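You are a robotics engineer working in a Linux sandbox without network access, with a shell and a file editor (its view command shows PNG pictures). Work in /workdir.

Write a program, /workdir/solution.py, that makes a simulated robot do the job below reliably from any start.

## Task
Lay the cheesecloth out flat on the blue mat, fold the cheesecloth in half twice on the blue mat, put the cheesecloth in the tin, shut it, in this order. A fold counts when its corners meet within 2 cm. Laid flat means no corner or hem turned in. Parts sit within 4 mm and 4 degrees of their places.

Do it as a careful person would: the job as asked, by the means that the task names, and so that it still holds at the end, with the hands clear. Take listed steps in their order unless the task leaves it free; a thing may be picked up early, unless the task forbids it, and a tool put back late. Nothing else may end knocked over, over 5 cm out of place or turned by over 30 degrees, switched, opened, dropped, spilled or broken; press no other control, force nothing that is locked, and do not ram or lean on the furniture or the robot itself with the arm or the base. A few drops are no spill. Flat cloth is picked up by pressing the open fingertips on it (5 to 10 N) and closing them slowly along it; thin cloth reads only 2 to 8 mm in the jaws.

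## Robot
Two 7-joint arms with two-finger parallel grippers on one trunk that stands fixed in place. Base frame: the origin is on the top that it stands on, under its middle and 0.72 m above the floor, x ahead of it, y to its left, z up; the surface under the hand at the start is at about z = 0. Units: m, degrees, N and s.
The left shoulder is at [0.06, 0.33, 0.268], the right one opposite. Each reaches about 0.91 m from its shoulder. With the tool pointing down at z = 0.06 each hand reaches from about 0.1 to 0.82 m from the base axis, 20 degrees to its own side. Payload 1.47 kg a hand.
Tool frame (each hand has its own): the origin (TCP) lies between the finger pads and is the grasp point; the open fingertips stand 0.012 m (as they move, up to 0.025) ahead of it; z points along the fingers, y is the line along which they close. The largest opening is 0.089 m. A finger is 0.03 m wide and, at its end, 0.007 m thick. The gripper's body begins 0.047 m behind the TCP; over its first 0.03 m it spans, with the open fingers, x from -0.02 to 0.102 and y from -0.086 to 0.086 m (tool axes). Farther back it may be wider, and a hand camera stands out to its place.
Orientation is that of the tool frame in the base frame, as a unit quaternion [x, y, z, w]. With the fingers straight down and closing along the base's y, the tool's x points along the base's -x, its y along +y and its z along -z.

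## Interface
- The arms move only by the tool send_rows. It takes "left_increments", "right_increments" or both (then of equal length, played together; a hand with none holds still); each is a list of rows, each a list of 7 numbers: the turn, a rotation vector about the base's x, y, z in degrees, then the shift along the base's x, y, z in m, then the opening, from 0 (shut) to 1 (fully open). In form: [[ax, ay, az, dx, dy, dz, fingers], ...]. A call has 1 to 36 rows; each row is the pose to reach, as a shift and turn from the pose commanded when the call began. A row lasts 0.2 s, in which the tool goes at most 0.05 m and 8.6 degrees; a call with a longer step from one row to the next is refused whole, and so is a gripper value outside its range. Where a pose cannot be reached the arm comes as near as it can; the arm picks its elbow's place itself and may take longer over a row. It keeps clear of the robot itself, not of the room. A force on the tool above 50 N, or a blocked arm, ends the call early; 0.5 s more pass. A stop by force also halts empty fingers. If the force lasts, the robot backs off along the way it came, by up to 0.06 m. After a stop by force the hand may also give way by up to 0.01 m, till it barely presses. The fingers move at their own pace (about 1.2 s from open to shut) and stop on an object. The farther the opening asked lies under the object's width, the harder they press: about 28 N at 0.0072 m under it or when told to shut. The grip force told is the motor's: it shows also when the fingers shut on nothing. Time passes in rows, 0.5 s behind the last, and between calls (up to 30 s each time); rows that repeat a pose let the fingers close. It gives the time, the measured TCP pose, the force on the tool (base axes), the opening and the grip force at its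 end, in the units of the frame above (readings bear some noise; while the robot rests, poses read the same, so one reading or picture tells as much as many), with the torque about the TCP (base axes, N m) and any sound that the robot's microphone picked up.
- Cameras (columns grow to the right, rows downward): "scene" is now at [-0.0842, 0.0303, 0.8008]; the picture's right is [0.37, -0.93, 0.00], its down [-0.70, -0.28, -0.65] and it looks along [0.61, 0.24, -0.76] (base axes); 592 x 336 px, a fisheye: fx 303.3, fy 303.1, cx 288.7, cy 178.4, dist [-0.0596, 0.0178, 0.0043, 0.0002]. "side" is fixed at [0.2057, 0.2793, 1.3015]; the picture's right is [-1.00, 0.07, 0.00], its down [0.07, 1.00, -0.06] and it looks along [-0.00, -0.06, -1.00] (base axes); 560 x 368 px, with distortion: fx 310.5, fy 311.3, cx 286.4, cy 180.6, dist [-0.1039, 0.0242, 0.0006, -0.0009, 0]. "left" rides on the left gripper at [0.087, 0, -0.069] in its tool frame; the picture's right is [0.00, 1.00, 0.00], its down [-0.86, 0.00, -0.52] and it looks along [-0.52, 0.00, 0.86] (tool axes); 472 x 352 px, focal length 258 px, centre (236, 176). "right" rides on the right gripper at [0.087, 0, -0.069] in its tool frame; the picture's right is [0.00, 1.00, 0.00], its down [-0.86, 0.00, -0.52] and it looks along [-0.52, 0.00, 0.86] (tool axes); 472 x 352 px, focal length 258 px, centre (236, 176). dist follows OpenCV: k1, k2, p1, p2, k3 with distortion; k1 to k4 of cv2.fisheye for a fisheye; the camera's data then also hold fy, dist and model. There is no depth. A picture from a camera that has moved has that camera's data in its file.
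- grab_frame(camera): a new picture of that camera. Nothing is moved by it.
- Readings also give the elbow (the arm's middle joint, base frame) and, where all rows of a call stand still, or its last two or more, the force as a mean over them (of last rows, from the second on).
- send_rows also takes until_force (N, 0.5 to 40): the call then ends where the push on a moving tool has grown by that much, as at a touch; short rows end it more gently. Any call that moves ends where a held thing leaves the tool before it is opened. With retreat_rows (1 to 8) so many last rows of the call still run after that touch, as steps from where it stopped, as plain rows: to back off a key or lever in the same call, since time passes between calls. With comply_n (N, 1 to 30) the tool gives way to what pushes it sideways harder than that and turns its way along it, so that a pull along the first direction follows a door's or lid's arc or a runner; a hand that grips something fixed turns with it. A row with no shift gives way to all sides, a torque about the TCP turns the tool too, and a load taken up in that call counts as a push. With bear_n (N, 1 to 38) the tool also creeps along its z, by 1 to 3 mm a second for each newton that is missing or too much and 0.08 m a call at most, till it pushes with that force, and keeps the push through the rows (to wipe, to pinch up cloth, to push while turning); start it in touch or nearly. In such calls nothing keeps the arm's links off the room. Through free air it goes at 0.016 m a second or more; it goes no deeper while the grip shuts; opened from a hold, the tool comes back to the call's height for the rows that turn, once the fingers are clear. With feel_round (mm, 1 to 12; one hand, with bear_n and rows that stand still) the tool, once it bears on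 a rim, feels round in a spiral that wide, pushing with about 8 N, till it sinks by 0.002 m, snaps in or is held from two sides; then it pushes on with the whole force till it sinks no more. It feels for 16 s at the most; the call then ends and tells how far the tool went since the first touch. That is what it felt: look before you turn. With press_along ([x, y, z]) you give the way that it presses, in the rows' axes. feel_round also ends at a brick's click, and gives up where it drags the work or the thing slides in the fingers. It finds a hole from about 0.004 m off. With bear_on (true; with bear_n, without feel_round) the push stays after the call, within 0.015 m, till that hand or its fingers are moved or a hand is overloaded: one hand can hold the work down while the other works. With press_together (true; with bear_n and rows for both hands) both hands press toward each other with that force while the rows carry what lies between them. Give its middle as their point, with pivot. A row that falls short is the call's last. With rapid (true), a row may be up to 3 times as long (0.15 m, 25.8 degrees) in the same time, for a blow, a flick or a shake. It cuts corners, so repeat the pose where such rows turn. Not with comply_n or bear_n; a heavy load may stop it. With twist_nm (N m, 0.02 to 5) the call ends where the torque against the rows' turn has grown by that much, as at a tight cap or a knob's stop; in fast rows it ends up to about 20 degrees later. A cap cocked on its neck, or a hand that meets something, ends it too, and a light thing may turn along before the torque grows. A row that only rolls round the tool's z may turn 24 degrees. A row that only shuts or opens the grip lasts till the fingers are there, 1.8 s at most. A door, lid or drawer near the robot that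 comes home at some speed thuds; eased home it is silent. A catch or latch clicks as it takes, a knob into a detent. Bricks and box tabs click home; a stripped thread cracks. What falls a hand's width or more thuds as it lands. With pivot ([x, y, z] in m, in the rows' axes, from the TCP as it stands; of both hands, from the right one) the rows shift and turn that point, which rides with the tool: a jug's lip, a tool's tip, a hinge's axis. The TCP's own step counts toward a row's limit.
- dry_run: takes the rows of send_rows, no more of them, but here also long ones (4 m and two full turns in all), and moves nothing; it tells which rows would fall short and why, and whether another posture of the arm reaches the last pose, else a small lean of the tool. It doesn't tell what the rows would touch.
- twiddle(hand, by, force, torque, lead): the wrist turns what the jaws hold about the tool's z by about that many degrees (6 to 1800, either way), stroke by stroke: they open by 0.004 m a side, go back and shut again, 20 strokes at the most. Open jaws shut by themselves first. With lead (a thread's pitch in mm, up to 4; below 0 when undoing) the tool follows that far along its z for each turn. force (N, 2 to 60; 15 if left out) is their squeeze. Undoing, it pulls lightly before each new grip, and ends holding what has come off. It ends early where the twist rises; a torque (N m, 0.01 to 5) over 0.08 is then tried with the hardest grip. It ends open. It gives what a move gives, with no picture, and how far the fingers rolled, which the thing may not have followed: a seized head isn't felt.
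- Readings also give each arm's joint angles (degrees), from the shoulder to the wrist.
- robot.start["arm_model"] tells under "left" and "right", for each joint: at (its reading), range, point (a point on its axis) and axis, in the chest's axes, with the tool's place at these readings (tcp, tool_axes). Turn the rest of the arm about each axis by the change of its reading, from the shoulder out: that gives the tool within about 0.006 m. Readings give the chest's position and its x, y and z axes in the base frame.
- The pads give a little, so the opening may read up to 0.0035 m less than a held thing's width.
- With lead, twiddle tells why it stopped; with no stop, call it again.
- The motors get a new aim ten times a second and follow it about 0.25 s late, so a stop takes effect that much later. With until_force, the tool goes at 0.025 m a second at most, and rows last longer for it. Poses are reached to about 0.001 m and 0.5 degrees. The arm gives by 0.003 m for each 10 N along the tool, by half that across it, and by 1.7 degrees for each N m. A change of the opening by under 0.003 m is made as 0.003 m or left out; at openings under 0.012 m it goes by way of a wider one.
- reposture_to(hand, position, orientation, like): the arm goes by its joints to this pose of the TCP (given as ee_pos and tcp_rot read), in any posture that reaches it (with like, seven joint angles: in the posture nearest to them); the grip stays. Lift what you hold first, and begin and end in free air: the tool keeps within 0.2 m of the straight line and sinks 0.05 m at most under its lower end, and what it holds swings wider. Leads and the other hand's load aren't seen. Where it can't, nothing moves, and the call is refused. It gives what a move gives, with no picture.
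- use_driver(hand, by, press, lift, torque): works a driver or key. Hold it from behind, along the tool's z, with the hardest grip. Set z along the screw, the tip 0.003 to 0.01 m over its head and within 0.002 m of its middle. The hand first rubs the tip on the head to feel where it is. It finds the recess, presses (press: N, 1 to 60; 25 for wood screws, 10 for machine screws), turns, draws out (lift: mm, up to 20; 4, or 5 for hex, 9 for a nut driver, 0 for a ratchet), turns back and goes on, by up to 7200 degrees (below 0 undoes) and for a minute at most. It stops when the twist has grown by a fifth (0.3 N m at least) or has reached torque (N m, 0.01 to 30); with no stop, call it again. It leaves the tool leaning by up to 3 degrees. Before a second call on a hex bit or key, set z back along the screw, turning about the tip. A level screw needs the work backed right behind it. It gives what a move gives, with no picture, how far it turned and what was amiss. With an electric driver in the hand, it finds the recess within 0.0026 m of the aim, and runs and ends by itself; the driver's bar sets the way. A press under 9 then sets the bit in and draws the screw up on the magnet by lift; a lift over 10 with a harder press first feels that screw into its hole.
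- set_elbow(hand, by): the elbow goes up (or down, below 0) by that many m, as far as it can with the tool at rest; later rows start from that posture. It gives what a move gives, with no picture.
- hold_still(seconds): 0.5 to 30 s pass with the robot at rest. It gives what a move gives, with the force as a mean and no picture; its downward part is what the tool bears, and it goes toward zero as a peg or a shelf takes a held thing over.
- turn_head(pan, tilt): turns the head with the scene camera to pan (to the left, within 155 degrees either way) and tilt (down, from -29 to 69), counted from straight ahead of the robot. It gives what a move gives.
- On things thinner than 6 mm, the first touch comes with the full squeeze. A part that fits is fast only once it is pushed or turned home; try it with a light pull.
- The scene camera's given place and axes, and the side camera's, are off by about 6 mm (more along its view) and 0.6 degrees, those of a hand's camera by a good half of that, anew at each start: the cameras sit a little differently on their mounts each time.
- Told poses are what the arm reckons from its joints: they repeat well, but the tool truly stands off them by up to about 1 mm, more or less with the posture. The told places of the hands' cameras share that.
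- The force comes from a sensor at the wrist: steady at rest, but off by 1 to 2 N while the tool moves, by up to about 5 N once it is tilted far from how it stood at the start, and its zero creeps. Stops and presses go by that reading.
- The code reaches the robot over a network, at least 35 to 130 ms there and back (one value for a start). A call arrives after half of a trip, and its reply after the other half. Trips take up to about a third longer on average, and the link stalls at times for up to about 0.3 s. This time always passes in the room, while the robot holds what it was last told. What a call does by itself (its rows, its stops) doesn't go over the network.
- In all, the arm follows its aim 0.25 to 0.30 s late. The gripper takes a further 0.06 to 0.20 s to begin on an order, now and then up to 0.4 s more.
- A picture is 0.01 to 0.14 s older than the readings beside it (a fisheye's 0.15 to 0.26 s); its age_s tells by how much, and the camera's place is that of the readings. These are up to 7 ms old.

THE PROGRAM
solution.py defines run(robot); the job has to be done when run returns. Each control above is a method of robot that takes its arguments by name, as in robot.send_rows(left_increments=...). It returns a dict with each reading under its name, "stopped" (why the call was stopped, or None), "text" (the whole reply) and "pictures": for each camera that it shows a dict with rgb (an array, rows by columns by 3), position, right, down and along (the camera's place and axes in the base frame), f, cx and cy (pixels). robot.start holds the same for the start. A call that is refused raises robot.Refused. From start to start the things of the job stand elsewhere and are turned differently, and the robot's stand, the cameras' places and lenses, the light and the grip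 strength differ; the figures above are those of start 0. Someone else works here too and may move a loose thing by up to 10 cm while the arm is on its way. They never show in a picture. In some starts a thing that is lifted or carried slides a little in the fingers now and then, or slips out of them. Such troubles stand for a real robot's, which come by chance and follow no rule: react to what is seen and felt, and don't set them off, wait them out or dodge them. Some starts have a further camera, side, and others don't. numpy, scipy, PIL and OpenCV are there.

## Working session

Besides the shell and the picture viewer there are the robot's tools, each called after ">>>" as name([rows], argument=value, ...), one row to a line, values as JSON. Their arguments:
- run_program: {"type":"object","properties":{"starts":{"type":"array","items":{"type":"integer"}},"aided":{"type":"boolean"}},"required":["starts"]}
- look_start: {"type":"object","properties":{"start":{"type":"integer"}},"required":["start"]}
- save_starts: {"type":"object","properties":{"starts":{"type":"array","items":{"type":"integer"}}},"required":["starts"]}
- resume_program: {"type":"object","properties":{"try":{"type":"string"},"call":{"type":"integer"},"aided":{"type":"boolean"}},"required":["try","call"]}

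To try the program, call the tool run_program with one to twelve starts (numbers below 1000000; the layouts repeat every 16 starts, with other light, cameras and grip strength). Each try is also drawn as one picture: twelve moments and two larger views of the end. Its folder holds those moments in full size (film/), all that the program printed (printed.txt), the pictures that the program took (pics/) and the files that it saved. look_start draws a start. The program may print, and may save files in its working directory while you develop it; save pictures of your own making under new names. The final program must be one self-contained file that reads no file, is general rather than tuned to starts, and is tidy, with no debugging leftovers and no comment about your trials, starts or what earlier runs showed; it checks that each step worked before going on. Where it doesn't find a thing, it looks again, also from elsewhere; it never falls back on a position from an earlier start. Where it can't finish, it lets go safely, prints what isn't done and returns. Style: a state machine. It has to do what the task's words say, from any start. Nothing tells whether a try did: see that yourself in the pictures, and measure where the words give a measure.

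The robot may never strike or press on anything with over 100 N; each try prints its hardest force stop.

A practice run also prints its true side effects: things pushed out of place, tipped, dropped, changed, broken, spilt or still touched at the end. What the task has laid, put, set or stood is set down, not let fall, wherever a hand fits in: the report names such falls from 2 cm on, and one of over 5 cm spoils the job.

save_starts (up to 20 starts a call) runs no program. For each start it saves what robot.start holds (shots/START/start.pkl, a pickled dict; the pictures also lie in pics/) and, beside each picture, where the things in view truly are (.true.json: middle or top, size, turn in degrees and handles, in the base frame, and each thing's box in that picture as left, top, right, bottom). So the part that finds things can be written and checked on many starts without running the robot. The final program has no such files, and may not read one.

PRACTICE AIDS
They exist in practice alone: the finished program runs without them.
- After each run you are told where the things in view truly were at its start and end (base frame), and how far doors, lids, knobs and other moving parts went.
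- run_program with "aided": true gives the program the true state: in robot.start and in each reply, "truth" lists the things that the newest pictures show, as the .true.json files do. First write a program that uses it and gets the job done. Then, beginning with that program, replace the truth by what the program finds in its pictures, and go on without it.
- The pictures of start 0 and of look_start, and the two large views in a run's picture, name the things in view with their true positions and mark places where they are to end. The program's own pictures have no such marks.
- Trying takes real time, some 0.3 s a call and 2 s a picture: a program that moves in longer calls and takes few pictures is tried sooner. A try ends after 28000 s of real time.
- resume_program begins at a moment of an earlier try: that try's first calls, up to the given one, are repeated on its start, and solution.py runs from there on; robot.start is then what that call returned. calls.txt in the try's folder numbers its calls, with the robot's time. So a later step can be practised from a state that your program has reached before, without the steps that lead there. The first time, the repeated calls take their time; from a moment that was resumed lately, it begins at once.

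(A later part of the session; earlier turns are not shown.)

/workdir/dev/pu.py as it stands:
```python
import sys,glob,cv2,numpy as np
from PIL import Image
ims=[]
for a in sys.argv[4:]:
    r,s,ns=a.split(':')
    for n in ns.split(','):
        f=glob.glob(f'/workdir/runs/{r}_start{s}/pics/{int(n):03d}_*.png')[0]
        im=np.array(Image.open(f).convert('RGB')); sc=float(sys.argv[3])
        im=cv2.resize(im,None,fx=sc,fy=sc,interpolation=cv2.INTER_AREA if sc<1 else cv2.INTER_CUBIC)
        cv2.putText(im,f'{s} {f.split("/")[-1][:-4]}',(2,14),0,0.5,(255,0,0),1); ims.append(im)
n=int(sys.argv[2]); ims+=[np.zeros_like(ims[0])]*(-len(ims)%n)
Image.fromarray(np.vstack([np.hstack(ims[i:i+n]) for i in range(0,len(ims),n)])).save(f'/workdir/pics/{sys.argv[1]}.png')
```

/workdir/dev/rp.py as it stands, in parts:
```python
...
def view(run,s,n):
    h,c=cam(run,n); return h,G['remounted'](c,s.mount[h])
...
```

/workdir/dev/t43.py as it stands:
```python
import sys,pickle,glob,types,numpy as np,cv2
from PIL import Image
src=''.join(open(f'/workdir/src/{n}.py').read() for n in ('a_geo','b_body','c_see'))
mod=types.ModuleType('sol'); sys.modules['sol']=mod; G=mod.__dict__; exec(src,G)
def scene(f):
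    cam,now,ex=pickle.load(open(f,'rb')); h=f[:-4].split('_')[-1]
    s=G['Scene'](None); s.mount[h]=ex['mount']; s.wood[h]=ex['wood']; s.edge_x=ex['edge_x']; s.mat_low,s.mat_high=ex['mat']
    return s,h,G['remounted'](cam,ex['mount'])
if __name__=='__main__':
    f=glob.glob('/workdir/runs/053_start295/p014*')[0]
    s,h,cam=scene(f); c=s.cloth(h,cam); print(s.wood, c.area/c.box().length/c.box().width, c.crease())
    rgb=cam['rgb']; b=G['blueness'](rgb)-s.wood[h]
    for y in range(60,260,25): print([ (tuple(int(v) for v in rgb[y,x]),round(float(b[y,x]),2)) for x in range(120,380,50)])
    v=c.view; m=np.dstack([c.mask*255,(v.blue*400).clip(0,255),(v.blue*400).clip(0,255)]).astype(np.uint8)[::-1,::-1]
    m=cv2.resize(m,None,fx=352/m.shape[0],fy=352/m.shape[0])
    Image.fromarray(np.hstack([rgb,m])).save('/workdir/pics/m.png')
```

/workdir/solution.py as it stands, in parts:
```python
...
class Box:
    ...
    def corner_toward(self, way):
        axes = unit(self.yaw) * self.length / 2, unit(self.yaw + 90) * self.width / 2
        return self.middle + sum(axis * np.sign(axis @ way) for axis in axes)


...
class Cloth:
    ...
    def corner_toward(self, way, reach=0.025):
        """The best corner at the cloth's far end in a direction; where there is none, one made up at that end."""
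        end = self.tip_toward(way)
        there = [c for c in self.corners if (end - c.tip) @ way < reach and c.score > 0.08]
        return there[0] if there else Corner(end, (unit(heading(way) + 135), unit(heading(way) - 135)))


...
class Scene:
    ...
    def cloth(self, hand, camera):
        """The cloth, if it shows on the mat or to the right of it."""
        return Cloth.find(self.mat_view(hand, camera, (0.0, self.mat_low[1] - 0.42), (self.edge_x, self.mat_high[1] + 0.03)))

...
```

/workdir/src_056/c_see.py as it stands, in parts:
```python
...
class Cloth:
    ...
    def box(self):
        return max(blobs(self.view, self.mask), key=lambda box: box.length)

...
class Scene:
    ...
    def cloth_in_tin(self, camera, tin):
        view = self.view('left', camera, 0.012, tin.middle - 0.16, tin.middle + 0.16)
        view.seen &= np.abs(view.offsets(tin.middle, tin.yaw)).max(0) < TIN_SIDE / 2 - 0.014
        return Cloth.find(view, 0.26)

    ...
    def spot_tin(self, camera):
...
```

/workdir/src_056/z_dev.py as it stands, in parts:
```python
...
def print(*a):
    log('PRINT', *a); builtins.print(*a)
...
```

View /workdir/pics/m1.png

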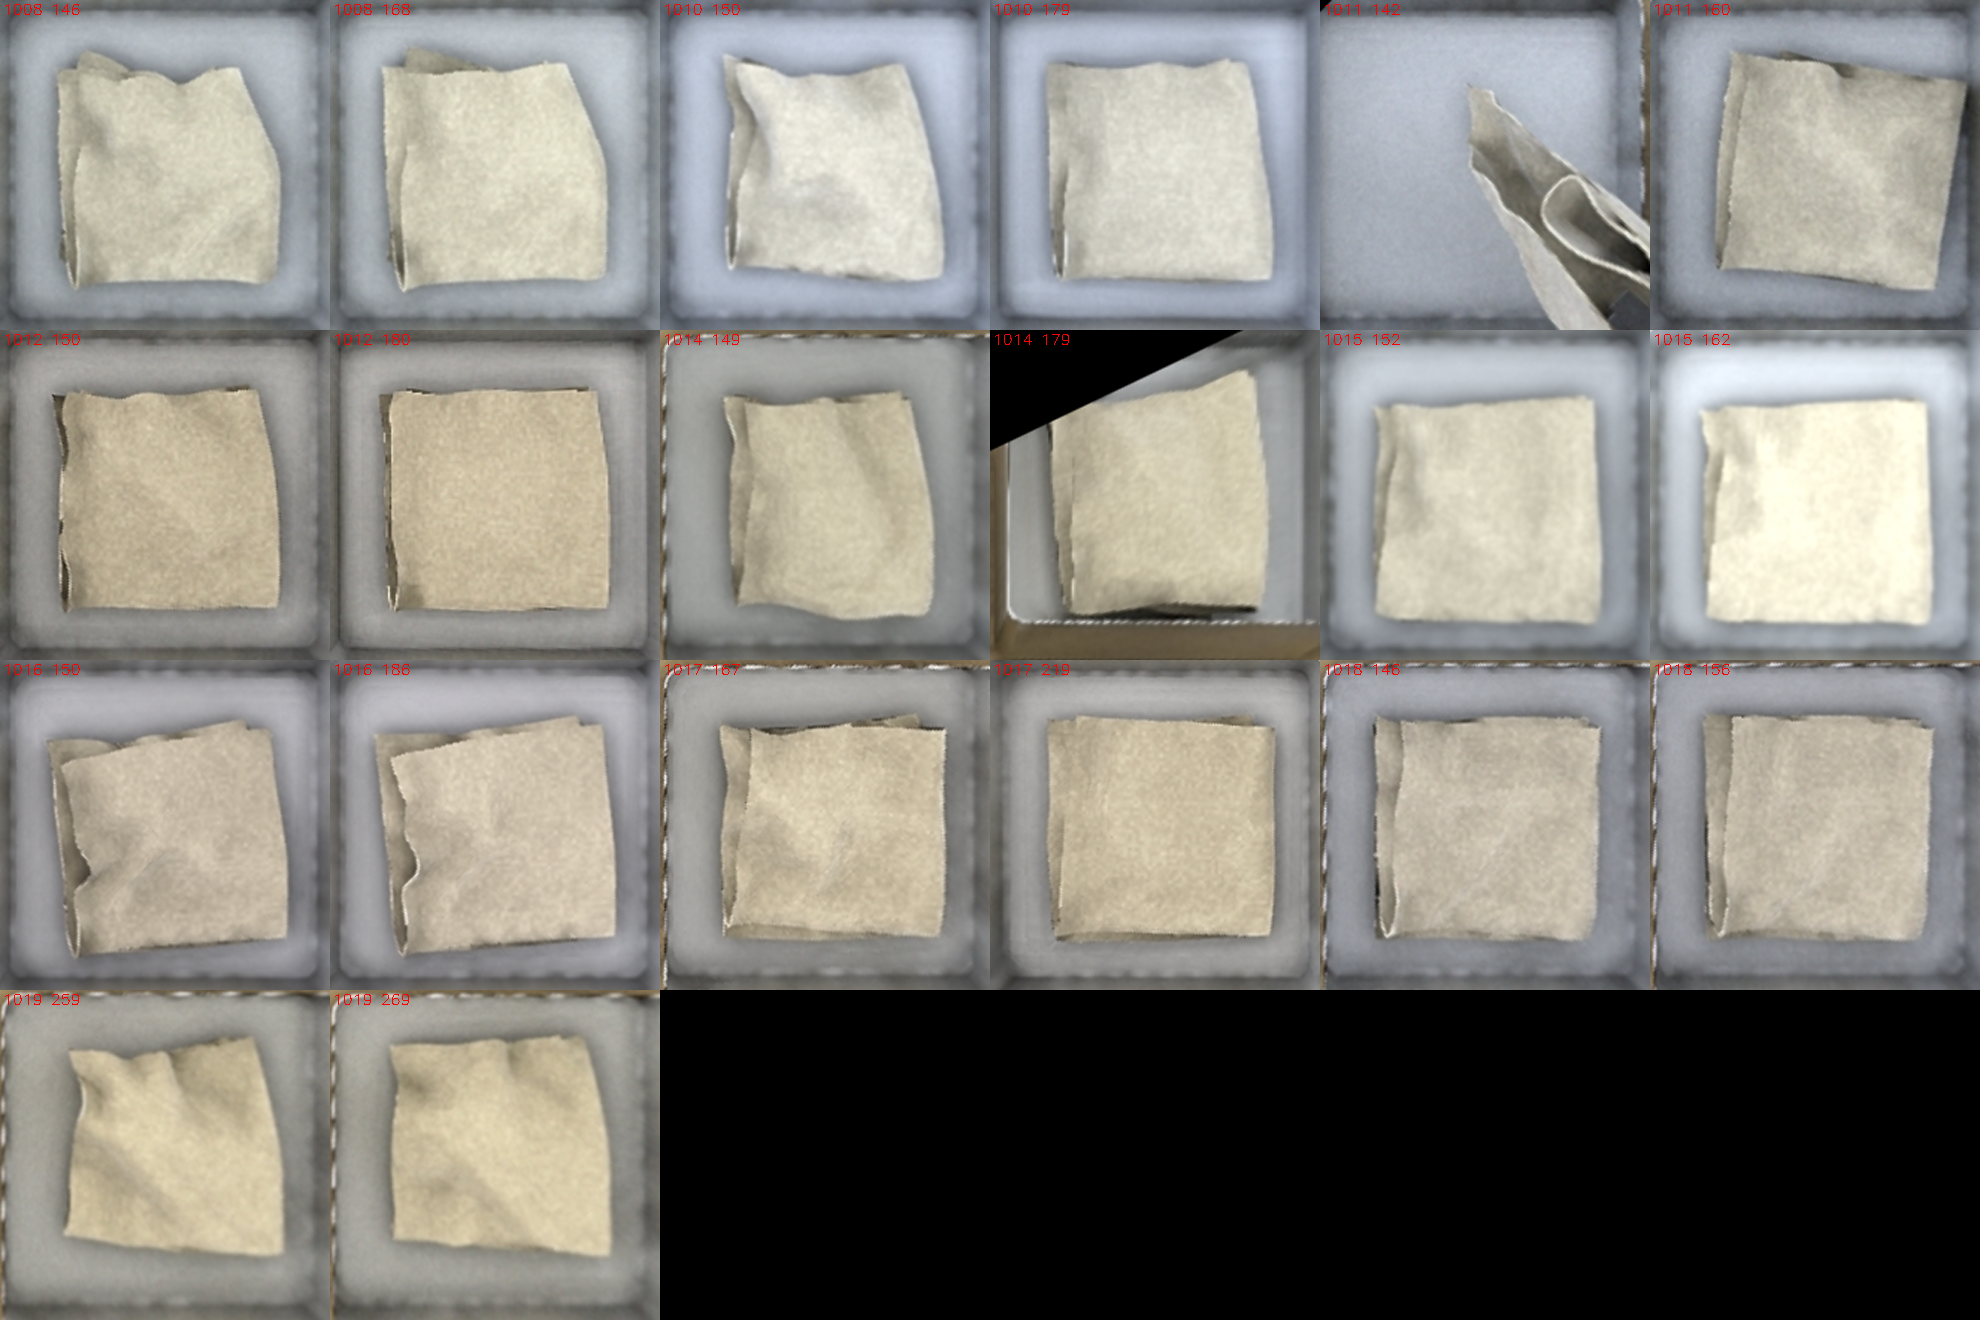

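```bash
cd /workdir && cat dev/t44.py; cat dev/res2.sh; ls runs/055_start328 | head -50; cat runs/055_start328/printed.txt | tail -30
```

```text
from t43 import *
import re
rows=[]
for d in sorted(glob.glob('/workdir/runs/055_*')):
    L=open(d+'/log.txt').read().split('\n'); stage=None
    for l in L:
        m=re.match(r'[\d.]+ == (\w+) \(stage (\d)',l)
        if m: stage=int(m.group(2))
        m=re.match(r'[\d.]+ pic (\d+) assess own (\[\[.*\]\])',l)
        if m and stage==3:
            o=np.array(eval(m.group(2)))*1e3; D=o[:,None]-o
            f=glob.glob(f'{d}/p{int(m.group(1)):03d}_*')[0]; s,h,cam=scene(f); c=s.cloth(h,cam)
            if c is None or not c.in_sight.all(): continue
            b=c.box(); y=G['wrap'](b.yaw,90); U=G['unit']; ax,ay=U(y),U(y+90)
            X,Y=c.edge@ax,c.edge@ay
            def ext(A,B,lo,hi): 
                k=(B>B.min()+lo*np.ptp(B))&(B<B.min()+hi*np.ptp(B)); return np.ptp(A[k])*1e3
            rows.append((np.linalg.norm(D[...,:2],axis=2).max(),f'{d[-12:]} 2D {np.linalg.norm(D[...,:2],axis=2).max():3.0f} 3D {np.linalg.norm(D,axis=2).max():3.0f} X {np.ptp(X)*1e3:.0f} Y {np.ptp(Y)*1e3:.0f} Yfar {ext(Y,X,.7,1):.0f} Ynear {ext(Y,X,0,.3):.0f} Xleft {ext(X,Y,.7,1):.0f} Xright {ext(X,Y,0,.3):.0f} fill {c.area/b.length/b.width:.3f} crease {c.crease()*1e3:.0f} {c.crease(b.middle[0])*1e3:.0f} {(o[1:]-o[0]).round().astype(int).tolist()}'))
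for _,r in sorted(rows): print(r)
for d in "$@"; do echo "=== $d"; grep -E "^RES|^PRINT [a-z_]+:" $d/log.txt | sed -E -e 's/hand \[[^]]*\] \[(0\.[0-9]+) +(-?0\.[0-9]+) +[^]]*\]/@\1,\2/' -e 's/ -?[0-9.]+ \[[^]]*\]$//' -e 's/^RES //' -e 's/, /,/g' -e 's/ g (0\.0[0-9]{2})[0-9]* .*/ g\1/' | awk '/^smoothed/{s=$0} !(/^presmooth/ && p=="smoothed" && n++>0) && !/^stowed/ {print} {p=$1}' | cut -c1-130; done
calls.txt
film
film.png
log.txt
moves.txt
p001_survey_right.pkl
p002_survey_right.pkl
p003_survey_right.pkl
p004_survey_right.pkl
p005_survey_left.pkl
p006_survey_left.pkl
p007_survey_left.pkl
p008_survey_left.pkl
p009_assess_right.pkl
p010_take_trailing_corner_left.pkl
p011_take_side_corner_left.pkl
p012_assess_right.pkl
p013_assess_left.pkl
p014_fold_twice_left.pkl
p015_fold_twice_left.pkl
p016_fold_twice_left.pkl
p017_flatten_left.pkl
p018_assess_left.pkl
pics
printed.txt
solution.py
assess: the cloth does not lie as it should
['assess'] 717
```

```bash
cd /workdir/dev && cat t43.py | head -30; cat > t45.py <<'E'
from t43 import *
import re
rows=[]
for d in sorted(glob.glob('/workdir/runs/05[1235]_*')):
    if not os.path.exists(d+'/log.txt'): continue
    L=open(d+'/log.txt').read().split('\n'); seen=set()
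    for l in L:
        m=re.match(r'[\d.]+ pic (\d+) check_stowed own (\[\[.*\]\])',l)
        if m:
            o=np.array(eval(m.group(2)))*1e3; D=o[:,None]-o
            k=tuple(o.round().ravel()[:4])
            if k in seen: continue
            f=glob.glob(f'{d}/p{int(m.group(1)):03d}_*')[0]; s,h,cam=scene(f)
            r,t=s.spot_tin(cam)
            if t is None: continue
            c=s.cloth_in_tin(cam,t)
            if c is None: continue
            seen.add(k)
            b=c.box(); y=G['wrap'](b.yaw,90); U=G['unit']
            rows.append((np.linalg.norm(D[...,:2],axis=2).max(),f'{d[-12:]} 2D {np.linalg.norm(D[...,:2],axis=2).max():3.0f} 3D {np.linalg.norm(D,axis=2).max():3.0f} area {c.area/.297**2:.3f} fill {c.area/b.length/b.width:.3f} x {np.ptp(c.edge@U(y)):.3f} y {np.ptp(c.edge@U(y+90)):.3f} yaw {y:.0f} diag {np.ptp(c.edge@U(y+45)):.3f} {np.ptp(c.edge@U(y-45)):.3f} {(o[1:]-o[0]).round().astype(int).tolist()}'))
for _,r in sorted(rows): print(r)
E
sed -i '1a import os' t45.py; timeout 200 python3 t45.py; timeout 100 python3 t44.py
```

```text
import sys,pickle,glob,types,numpy as np,cv2
from PIL import Image
src=''.join(open(f'/workdir/src/{n}.py').read() for n in ('a_geo','b_body','c_see'))
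mod=types.ModuleType('sol'); sys.modules['sol']=mod; G=mod.__dict__; exec(src,G)
def scene(f):
    cam,now,ex=pickle.load(open(f,'rb')); h=f[:-4].split('_')[-1]
    s=G['Scene'](None); s.mount[h]=ex['mount']; s.wood[h]=ex['wood']; s.edge_x=ex['edge_x']; s.mat_low,s.mat_high=ex['mat']
    return s,h,G['remounted'](cam,ex['mount'])
if __name__=='__main__':
    f=glob.glob('/workdir/runs/053_start295/p014*')[0]
    s,h,cam=scene(f); c=s.cloth(h,cam); print(s.wood, c.area/c.box().length/c.box().width, c.crease())
    rgb=cam['rgb']; b=G['blueness'](rgb)-s.wood[h]
    for y in range(60,260,25): print([ (tuple(int(v) for v in rgb[y,x]),round(float(b[y,x]),2)) for x in range(120,380,50)])
    v=c.view; m=np.dstack([c.mask*255,(v.blue*400).clip(0,255),(v.blue*400).clip(0,255)]).astype(np.uint8)[::-1,::-1]
    m=cv2.resize(m,None,fx=352/m.shape[0],fy=352/m.shape[0])
    Image.fromarray(np.hstack([rgb,m])).save('/workdir/pics/m.png')
052_start273 2D   7 3D   7 area 0.234 fill 0.922 x 0.151 y 0.147 yaw -2 diag 0.201 0.187 [[0, 1, 2], [4, 3, 3], [4, -4, 4]]
051_start259 2D  11 3D  19 area 0.222 fill 0.937 x 0.148 y 0.141 yaw 0 diag 0.190 0.192 [[-2, 6, 0], [0, 11, 16], [3, 3, 9]]
051_start268 2D  12 3D  13 area 0.257 fill 0.966 x 0.151 y 0.155 yaw -1 diag 0.203 0.200 [[3, 5, 1], [6, 7, 9], [11, -4, 5]]
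055_start320 2D  12 3D  15 area 0.247 fill 0.954 x 0.150 y 0.151 yaw 6 diag 0.200 0.200 [[-2, 5, 1], [-3, 6, 9], [2, -5, 11]]
053_start301 2D  15 3D  16 area 0.256 fill 0.939 x 0.148 y 0.161 yaw 6 diag 0.203 0.203 [[2, 4, 1], [-3, 14, 8], [-3, -1, 12]]
055_start330 2D  16 3D  21 area 0.242 fill 0.935 x 0.151 y 0.150 yaw -3 diag 0.199 0.198 [[-3, 6, 0], [-10, 9, 9], [-8, -7, 16]]
051_start258 2D  17 3D  19 area 0.253 fill 0.954 x 0.151 y 0.154 yaw 8 diag 0.203 0.198 [[-3, 5, 0], [0, 17, 8], [5, 2, 5]]
052_start272 2D  17 3D  21 area 0.253 fill 0.964 x 0.152 y 0.151 yaw 6 diag 0.202 0.202 [[-7, 11, -1], [-11, 13, 11], [-12, 11, 13]]
052_start270 2D  17 3D  24 area 0.241 fill 0.949 x 0.150 y 0.149 yaw 8 diag 0.203 0.194 [[1, 1, 2], [2, 1, 6], [3, -16, 17]]
051_start256 2D  17 3D  18 area 0.250 fill 0.954 x 0.151 y 0.152 yaw 3 diag 0.196 0.200 [[2, 3, 1], [3, 17, 3], [13, 6, 6]]
052_start278 2D  17 3D  20 area 0.251 fill 0.961 x 0.148 y 0.155 yaw 3 diag 0.204 0.199 [[0, 6, 1], [1, 2, 16], [4, -11, 11]]
053_start292 2D  18 3D  18 area 0.261 fill 0.951 x 0.153 y 0.158 yaw -3 diag 0.204 0.202 [[2, 5, 0], [7, 14, 5], [9, -4, 8]]
052_start274 2D  19 3D  21 area 0.257 fill 0.943 x 0.148 y 0.161 yaw 6 diag 0.204 0.205 [[-6, 12, 1], [-8, 17, 10], [-7, 5, 15]]
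052_start271 2D  19 3D  19 area 0.230 fill 0.896 x 0.148 y 0.152 yaw 4 diag 0.199 0.189 [[6, 6, 2], [11, 8, 4], [11, -11, 7]]
051_start264 2D  19 3D  22 area 0.255 fill 0.947 x 0.151 y 0.156 yaw -5 diag 0.201 0.201 [[2, 5, 1], [12, 15, 10], [13, 0, 9]]
053_start290 2D  19 3D  19 area 0.247 fill 0.953 x 0.149 y 0.152 yaw -5 diag 0.203 0.199 [[-2, 6, 0], [-3, 19, 0], [-1, 9, 7]]
055_start334 2D  19 3D  22 area 0.238 fill 0.935 x 0.153 y 0.147 yaw 4 diag 0.196 0.192 [[10, -3, 0], [6, -1, 9], [9, -17, 10]]
055_start322 2D  20 3D  20 area 0.244 fill 0.914 x 0.154 y 0.153 yaw 1 diag 0.203 0.192 [[2, 2, 2], [12, 5, 3], [4, -13, 4]]
055_start327 2D  22 3D  24 area 0.253 fill 0.928 x 0.159 y 0.150 yaw 6 diag 0.200 0.198 [[2, -3, 1], [17, -2, 2], [20, -10, 8]]
055_start332 2D  23 3D  24 area 0.239 fill 0.938 x 0.149 y 0.151 yaw 0 diag 0.194 0.195 [[13, -7, 0], [10, -15, 16], [16, -17, 5]]
052_start276 2D  25 3D  26 area 0.225 fill 0.875 x 0.147 y 0.153 yaw -11 diag 0.199 0.175 [[2, 9, 0], [-5, 25, 4], [2, 12, 6]]
052_start284 2D  25 3D  27 area 0.251 fill 0.948 x 0.151 y 0.154 yaw 5 diag 0.205 0.199 [[2, 21, 2], [5, 25, 8], [7, 3, 12]]
051_start266 2D  26 3D  26 area 0.243 fill 0.927 x 0.153 y 0.150 yaw 2 diag 0.203 0.190 [[1, 5, 1], [10, 24, 0], [10, 24, 5]]
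055_start321 2D  28 3D  29 area 0.248 fill 0.903 x 0.149 y 0.161 yaw -4 diag 0.206 0.193 [[16, -7, 0], [17, 8, 3], [15, -20, 12]]
053_start294 2D  28 3D  28 area 0.248 fill 0.950 x 0.148 y 0.155 yaw 8 diag 0.199 0.199 [[2, 13, 0], [-3, 28, 4], [0, 12, 7]]
053_start302 2D  29 3D  29 area 0.265 fill 0.924 x 0.158 y 0.159 yaw 0 diag 0.204 0.200 [[0, 8, 0], [7, 13, 7], [17, -14, 7]]
052_start279 2D  42 3D  44 area 0.205 fill 0.821 x 0.146 y 0.150 yaw 12 diag 0.196 0.162 [[1, 2, 2], [-6, 4, 11], [18, -31, 23]]
052_start281 2D  45 3D  45 area 0.237 fill 0.913 x 0.150 y 0.152 yaw 3 diag 0.196 0.190 [[24, 8, 0], [24, 9, 11], [42, -15, 3]]
055_start330 2D   5 3D  11 X 156 Y 156 Yfar 154 Ynear 153 Xleft 156 Xright 153 fill 0.955 crease 0 0 [[5, -1, 1], [5, -1, 10], [3, -4, 10]]
055_start334 2D  11 3D  16 X 165 Y 157 Yfar 156 Ynear 154 Xleft 164 Xright 155 fill 0.922 crease 15 0 [[4, -1, 2], [1, 5, 8], [-6, -3, 14]]
055_start327 2D  11 3D  18 X 157 Y 157 Yfar 153 Ynear 156 Xleft 151 Xright 157 fill 0.943 crease 0 0 [[-5, 0, 2], [0, 3, 14], [-1, -8, 16]]
055_start320 2D  13 3D  16 X 158 Y 157 Yfar 157 Ynear 156 Xleft 158 Xright 155 fill 0.970 crease 0 0 [[3, -1, 2], [7, 0, 11], [10, -9, 8]]
055_start324 2D  15 3D  18 X 164 Y 160 Yfar 160 Ynear 158 Xleft 164 Xright 161 fill 0.964 crease 0 0 [[11, -4, 0], [4, 7, 12], [0, -7, 14]]
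055_start332 2D  16 3D  21 X 166 Y 160 Yfar 159 Ynear 150 Xleft 166 Xright 158 fill 0.919 crease 19 0 [[10, -6, 0], [4, 1, 17], [3, -15, 15]]
055_start333 2D  17 3D  20 X 159 Y 155 Yfar 155 Ynear 152 Xleft 159 Xright 153 fill 0.934 crease 56 54 [[2, -2, 1], [1, 1, 9], [-10, -12, 12]]
055_start322 2D  17 3D  17 X 159 Y 161 Yfar 160 Ynear 157 Xleft 159 Xright 157 fill 0.955 crease 0 0 [[6, -2, 1], [7, 5, 10], [3, -12, 11]]
055_start327 2D  19 3D  20 X 158 Y 158 Yfar 157 Ynear 158 Xleft 157 Xright 158 fill 0.968 crease 8 8 [[4, -2, 1], [5, 5, 12], [11, -13, 10]]
055_start321 2D  21 3D  26 X 168 Y 163 Yfar 163 Ynear 152 Xleft 168 Xright 158 fill 0.904 crease 6 2 [[7, -2, 1], [-5, 13, 2], [-11, -7, 17]]
055_start328 2D  25 3D  25 X 158 Y 156 Yfar 155 Ynear 155 Xleft 156 Xright 158 fill 0.973 crease 47 47 [[6, -3, 2], [9, 7, 7], [-4, -14, 11]]
055_start331 2D  27 3D  33 X 157 Y 158 Yfar 156 Ynear 157 Xleft 155 Xright 157 fill 0.975 crease 62 51 [[2, 26, -6], [-2, 27, -19], [-13, 24, -19]]
```

```bash
cd /workdir && nproc && for s in 1008 1009 1010 1013 1017 1018 1019; do echo $s $(stat -c %y runs/056_start$s/{solution.py,printed.txt,film.png,calls.txt} | cut -c12-19); done; stat -c '%y %n' runs/056_start1009/pics/*_left.png | cut -c12-19,36- | awk 'NR%5==0'; cd dev; python3 - <<'E'
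from rp import *
for run,ns in (('056_start1008',(278,319,359,369)),('056_start1009',(76,315,362,408)),('056_start1019',(181,191))):
    s=scene(run)
    for n in ns:
        h,c=view(run,s,n); cl=s.cloth(h,c); b=cl.box(); print(run,n)
        for turn in range(45,360,90):
            k=b.corner_toward(U(b.yaw+turn)); p=cl.edge[np.linalg.norm(cl.edge-k,axis=1).argmin()]
            print('   ',p.round(3),f'{L(k-p):.3f}',[(round(x.angle),round(x.score,2),round(L(x.tip-p),3),x.runs) for x in cl.corners if L(x.tip-p)<0.04])
E
python3 pu.py m1 3 1.4 056:1008:280,321,359,369 056:1009:321,368
```

```text
2
1008 11:35:06 12:16:23 00:00:00 00:00:00
1009 11:35:28 12:28:45 00:00:00 00:00:00
1010 11:36:50 11:53:00 00:00:00 00:00:00
1013 11:36:29 12:14:19 00:00:00 00:00:00
1017 11:36:47 11:56:11 00:00:00 00:00:00
1018 11:35:26 11:51:34 00:00:00 00:00:00
1019 11:35:25 12:06:50 00:00:00 00:00:00
00:00:00 runs/056_start1009/pics/023_left.png
00:00:00 runs/056_start1009/pics/099_left.png
00:00:00 runs/056_start1009/pics/131_left.png
00:00:00 runs/056_start1009/pics/200_left.png
00:00:00 runs/056_start1009/pics/317_left.png
00:00:00 runs/056_start1009/pics/362_left.png
00:00:00 runs/056_start1009/pics/408_left.png
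056_start1008 278
    [0.465 0.352] 0.006 [(94, 0.96, 0.002, (0.301, 0.301))]
    [0.183 0.299] 0.027 [(115, 0.12, 0.008, (0.28500000000000003, 0.027)), (135, 0.0, 0.026, (0.024, 0.027))]
    [0.203 0.03 ] 0.004 [(87, 0.97, 0.003, (0.301, 0.28500000000000003))]
    [0.49  0.066] 0.014 []
056_start1008 319
    [0.474 0.349] 0.005 [(93, 0.98, 0.002, (0.301, 0.301))]
    [0.186 0.295] 0.028 [(107, 0.26, 0.006, (0.07, 0.022))]
    [0.206 0.029] 0.004 [(87, 0.97, 0.003, (0.301, 0.256))]
    [0.496 0.063] 0.014 []
056_start1008 359
    [0.474 0.35 ] 0.004 [(93, 0.97, 0.001, (0.301, 0.27))]
    [0.185 0.296] 0.025 [(110, 0.16, 0.004, (0.10300000000000001, 0.02)), (134, 0.0, 0.023, (0.02, 0.28500000000000003))]
    [0.208 0.028] 0.005 [(88, 0.9, 0.004, (0.27, 0.27))]
    [0.485 0.071] 0.030 []
056_start1008 369
    [0.492 0.335] 0.004 [(94, 0.96, 0.002, (0.301, 0.301))]
    [0.212 0.298] 0.020 [(124, 0.03, 0.022, (0.28500000000000003, 0.033)), (139, 0.0, 0.007, (0.03, 0.301))]
    [0.226 0.014] 0.004 [(91, 1.0, 0.003, (0.301, 0.301))]
    [0.514 0.056] 0.018 [(128, 0.01, 0.001, (0.085, 0.03))]
056_start1009 76
    [0.122 0.439] 0.014 [(99, 0.79, 0.003, (0.039, 0.109))]
    [0.124 0.146] 0.006 [(91, 0.98, 0.003, (0.317, 0.184))]
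    [0.42  0.149] 0.004 [(92, 0.98, 0.001, (0.317, 0.301))]
    [0.415 0.45 ] 0.007 [(93, 0.98, 0.002, (0.091, 0.317))]
056_start1009 315
    [0.124 0.439] 0.010 [(97, 0.86, 0.002, (0.036000000000000004, 0.243))]
    [0.126 0.146] 0.004 [(89, 1.0, 0.002, (0.317, 0.218))]
    [0.419 0.15 ] 0.007 [(95, 0.92, 0.001, (0.27, 0.301))]
    [0.399 0.419] 0.040 [(129, 0.01, 0.021, (0.049, 0.27))]
056_start1009 362
    [0.4   0.464] 0.013 [(94, 0.94, 0.003, (0.334, 0.138))]
    [0.123 0.434] 0.020 [(117, 0.11, 0.003, (0.036000000000000004, 0.08))]
    [0.131 0.145] 0.003 [(87, 0.97, 0.003, (0.27, 0.23))]
    [0.409 0.197] 0.041 []
056_start1009 408
    [0.119 0.438] 0.014 [(98, 0.84, 0.003, (0.08, 0.065))]
    [0.128 0.147] 0.002 [(81, 0.73, 0.003, (0.27, 0.23))]
    [0.395 0.183] 0.041 [(136, 0.0, 0.036, (0.27, 0.045))]
    [0.405 0.458] 0.012 [(94, 0.71, 0.005, (0.301, 0.049))]
056_start1019 181
    [0.2   0.322] 0.009 [(91, 0.96, 0.003, (0.317, 0.301))]
    [0.201 0.029] 0.004 [(94, 0.95, 0.002, (0.28500000000000003, 0.317))]
    [0.489 0.054] 0.026 [(122, 0.04, 0.007, (0.28500000000000003, 0.042))]
    [0.491 0.33 ] 0.004 [(87, 0.94, 0.004, (0.317, 0.28500000000000003))]
056_start1019 191
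    [0.492 0.331] 0.004 [(87, 0.91, 0.003, (0.317, 0.301))]
    [0.197 0.319] 0.009 [(92, 0.98, 0.003, (0.317, 0.317))]
    [0.203 0.029] 0.006 [(96, 0.88, 0.002, (0.301, 0.317))]
    [0.492 0.043] 0.016 [(102, 0.65, 0.002, (0.301, 0.301))]
```

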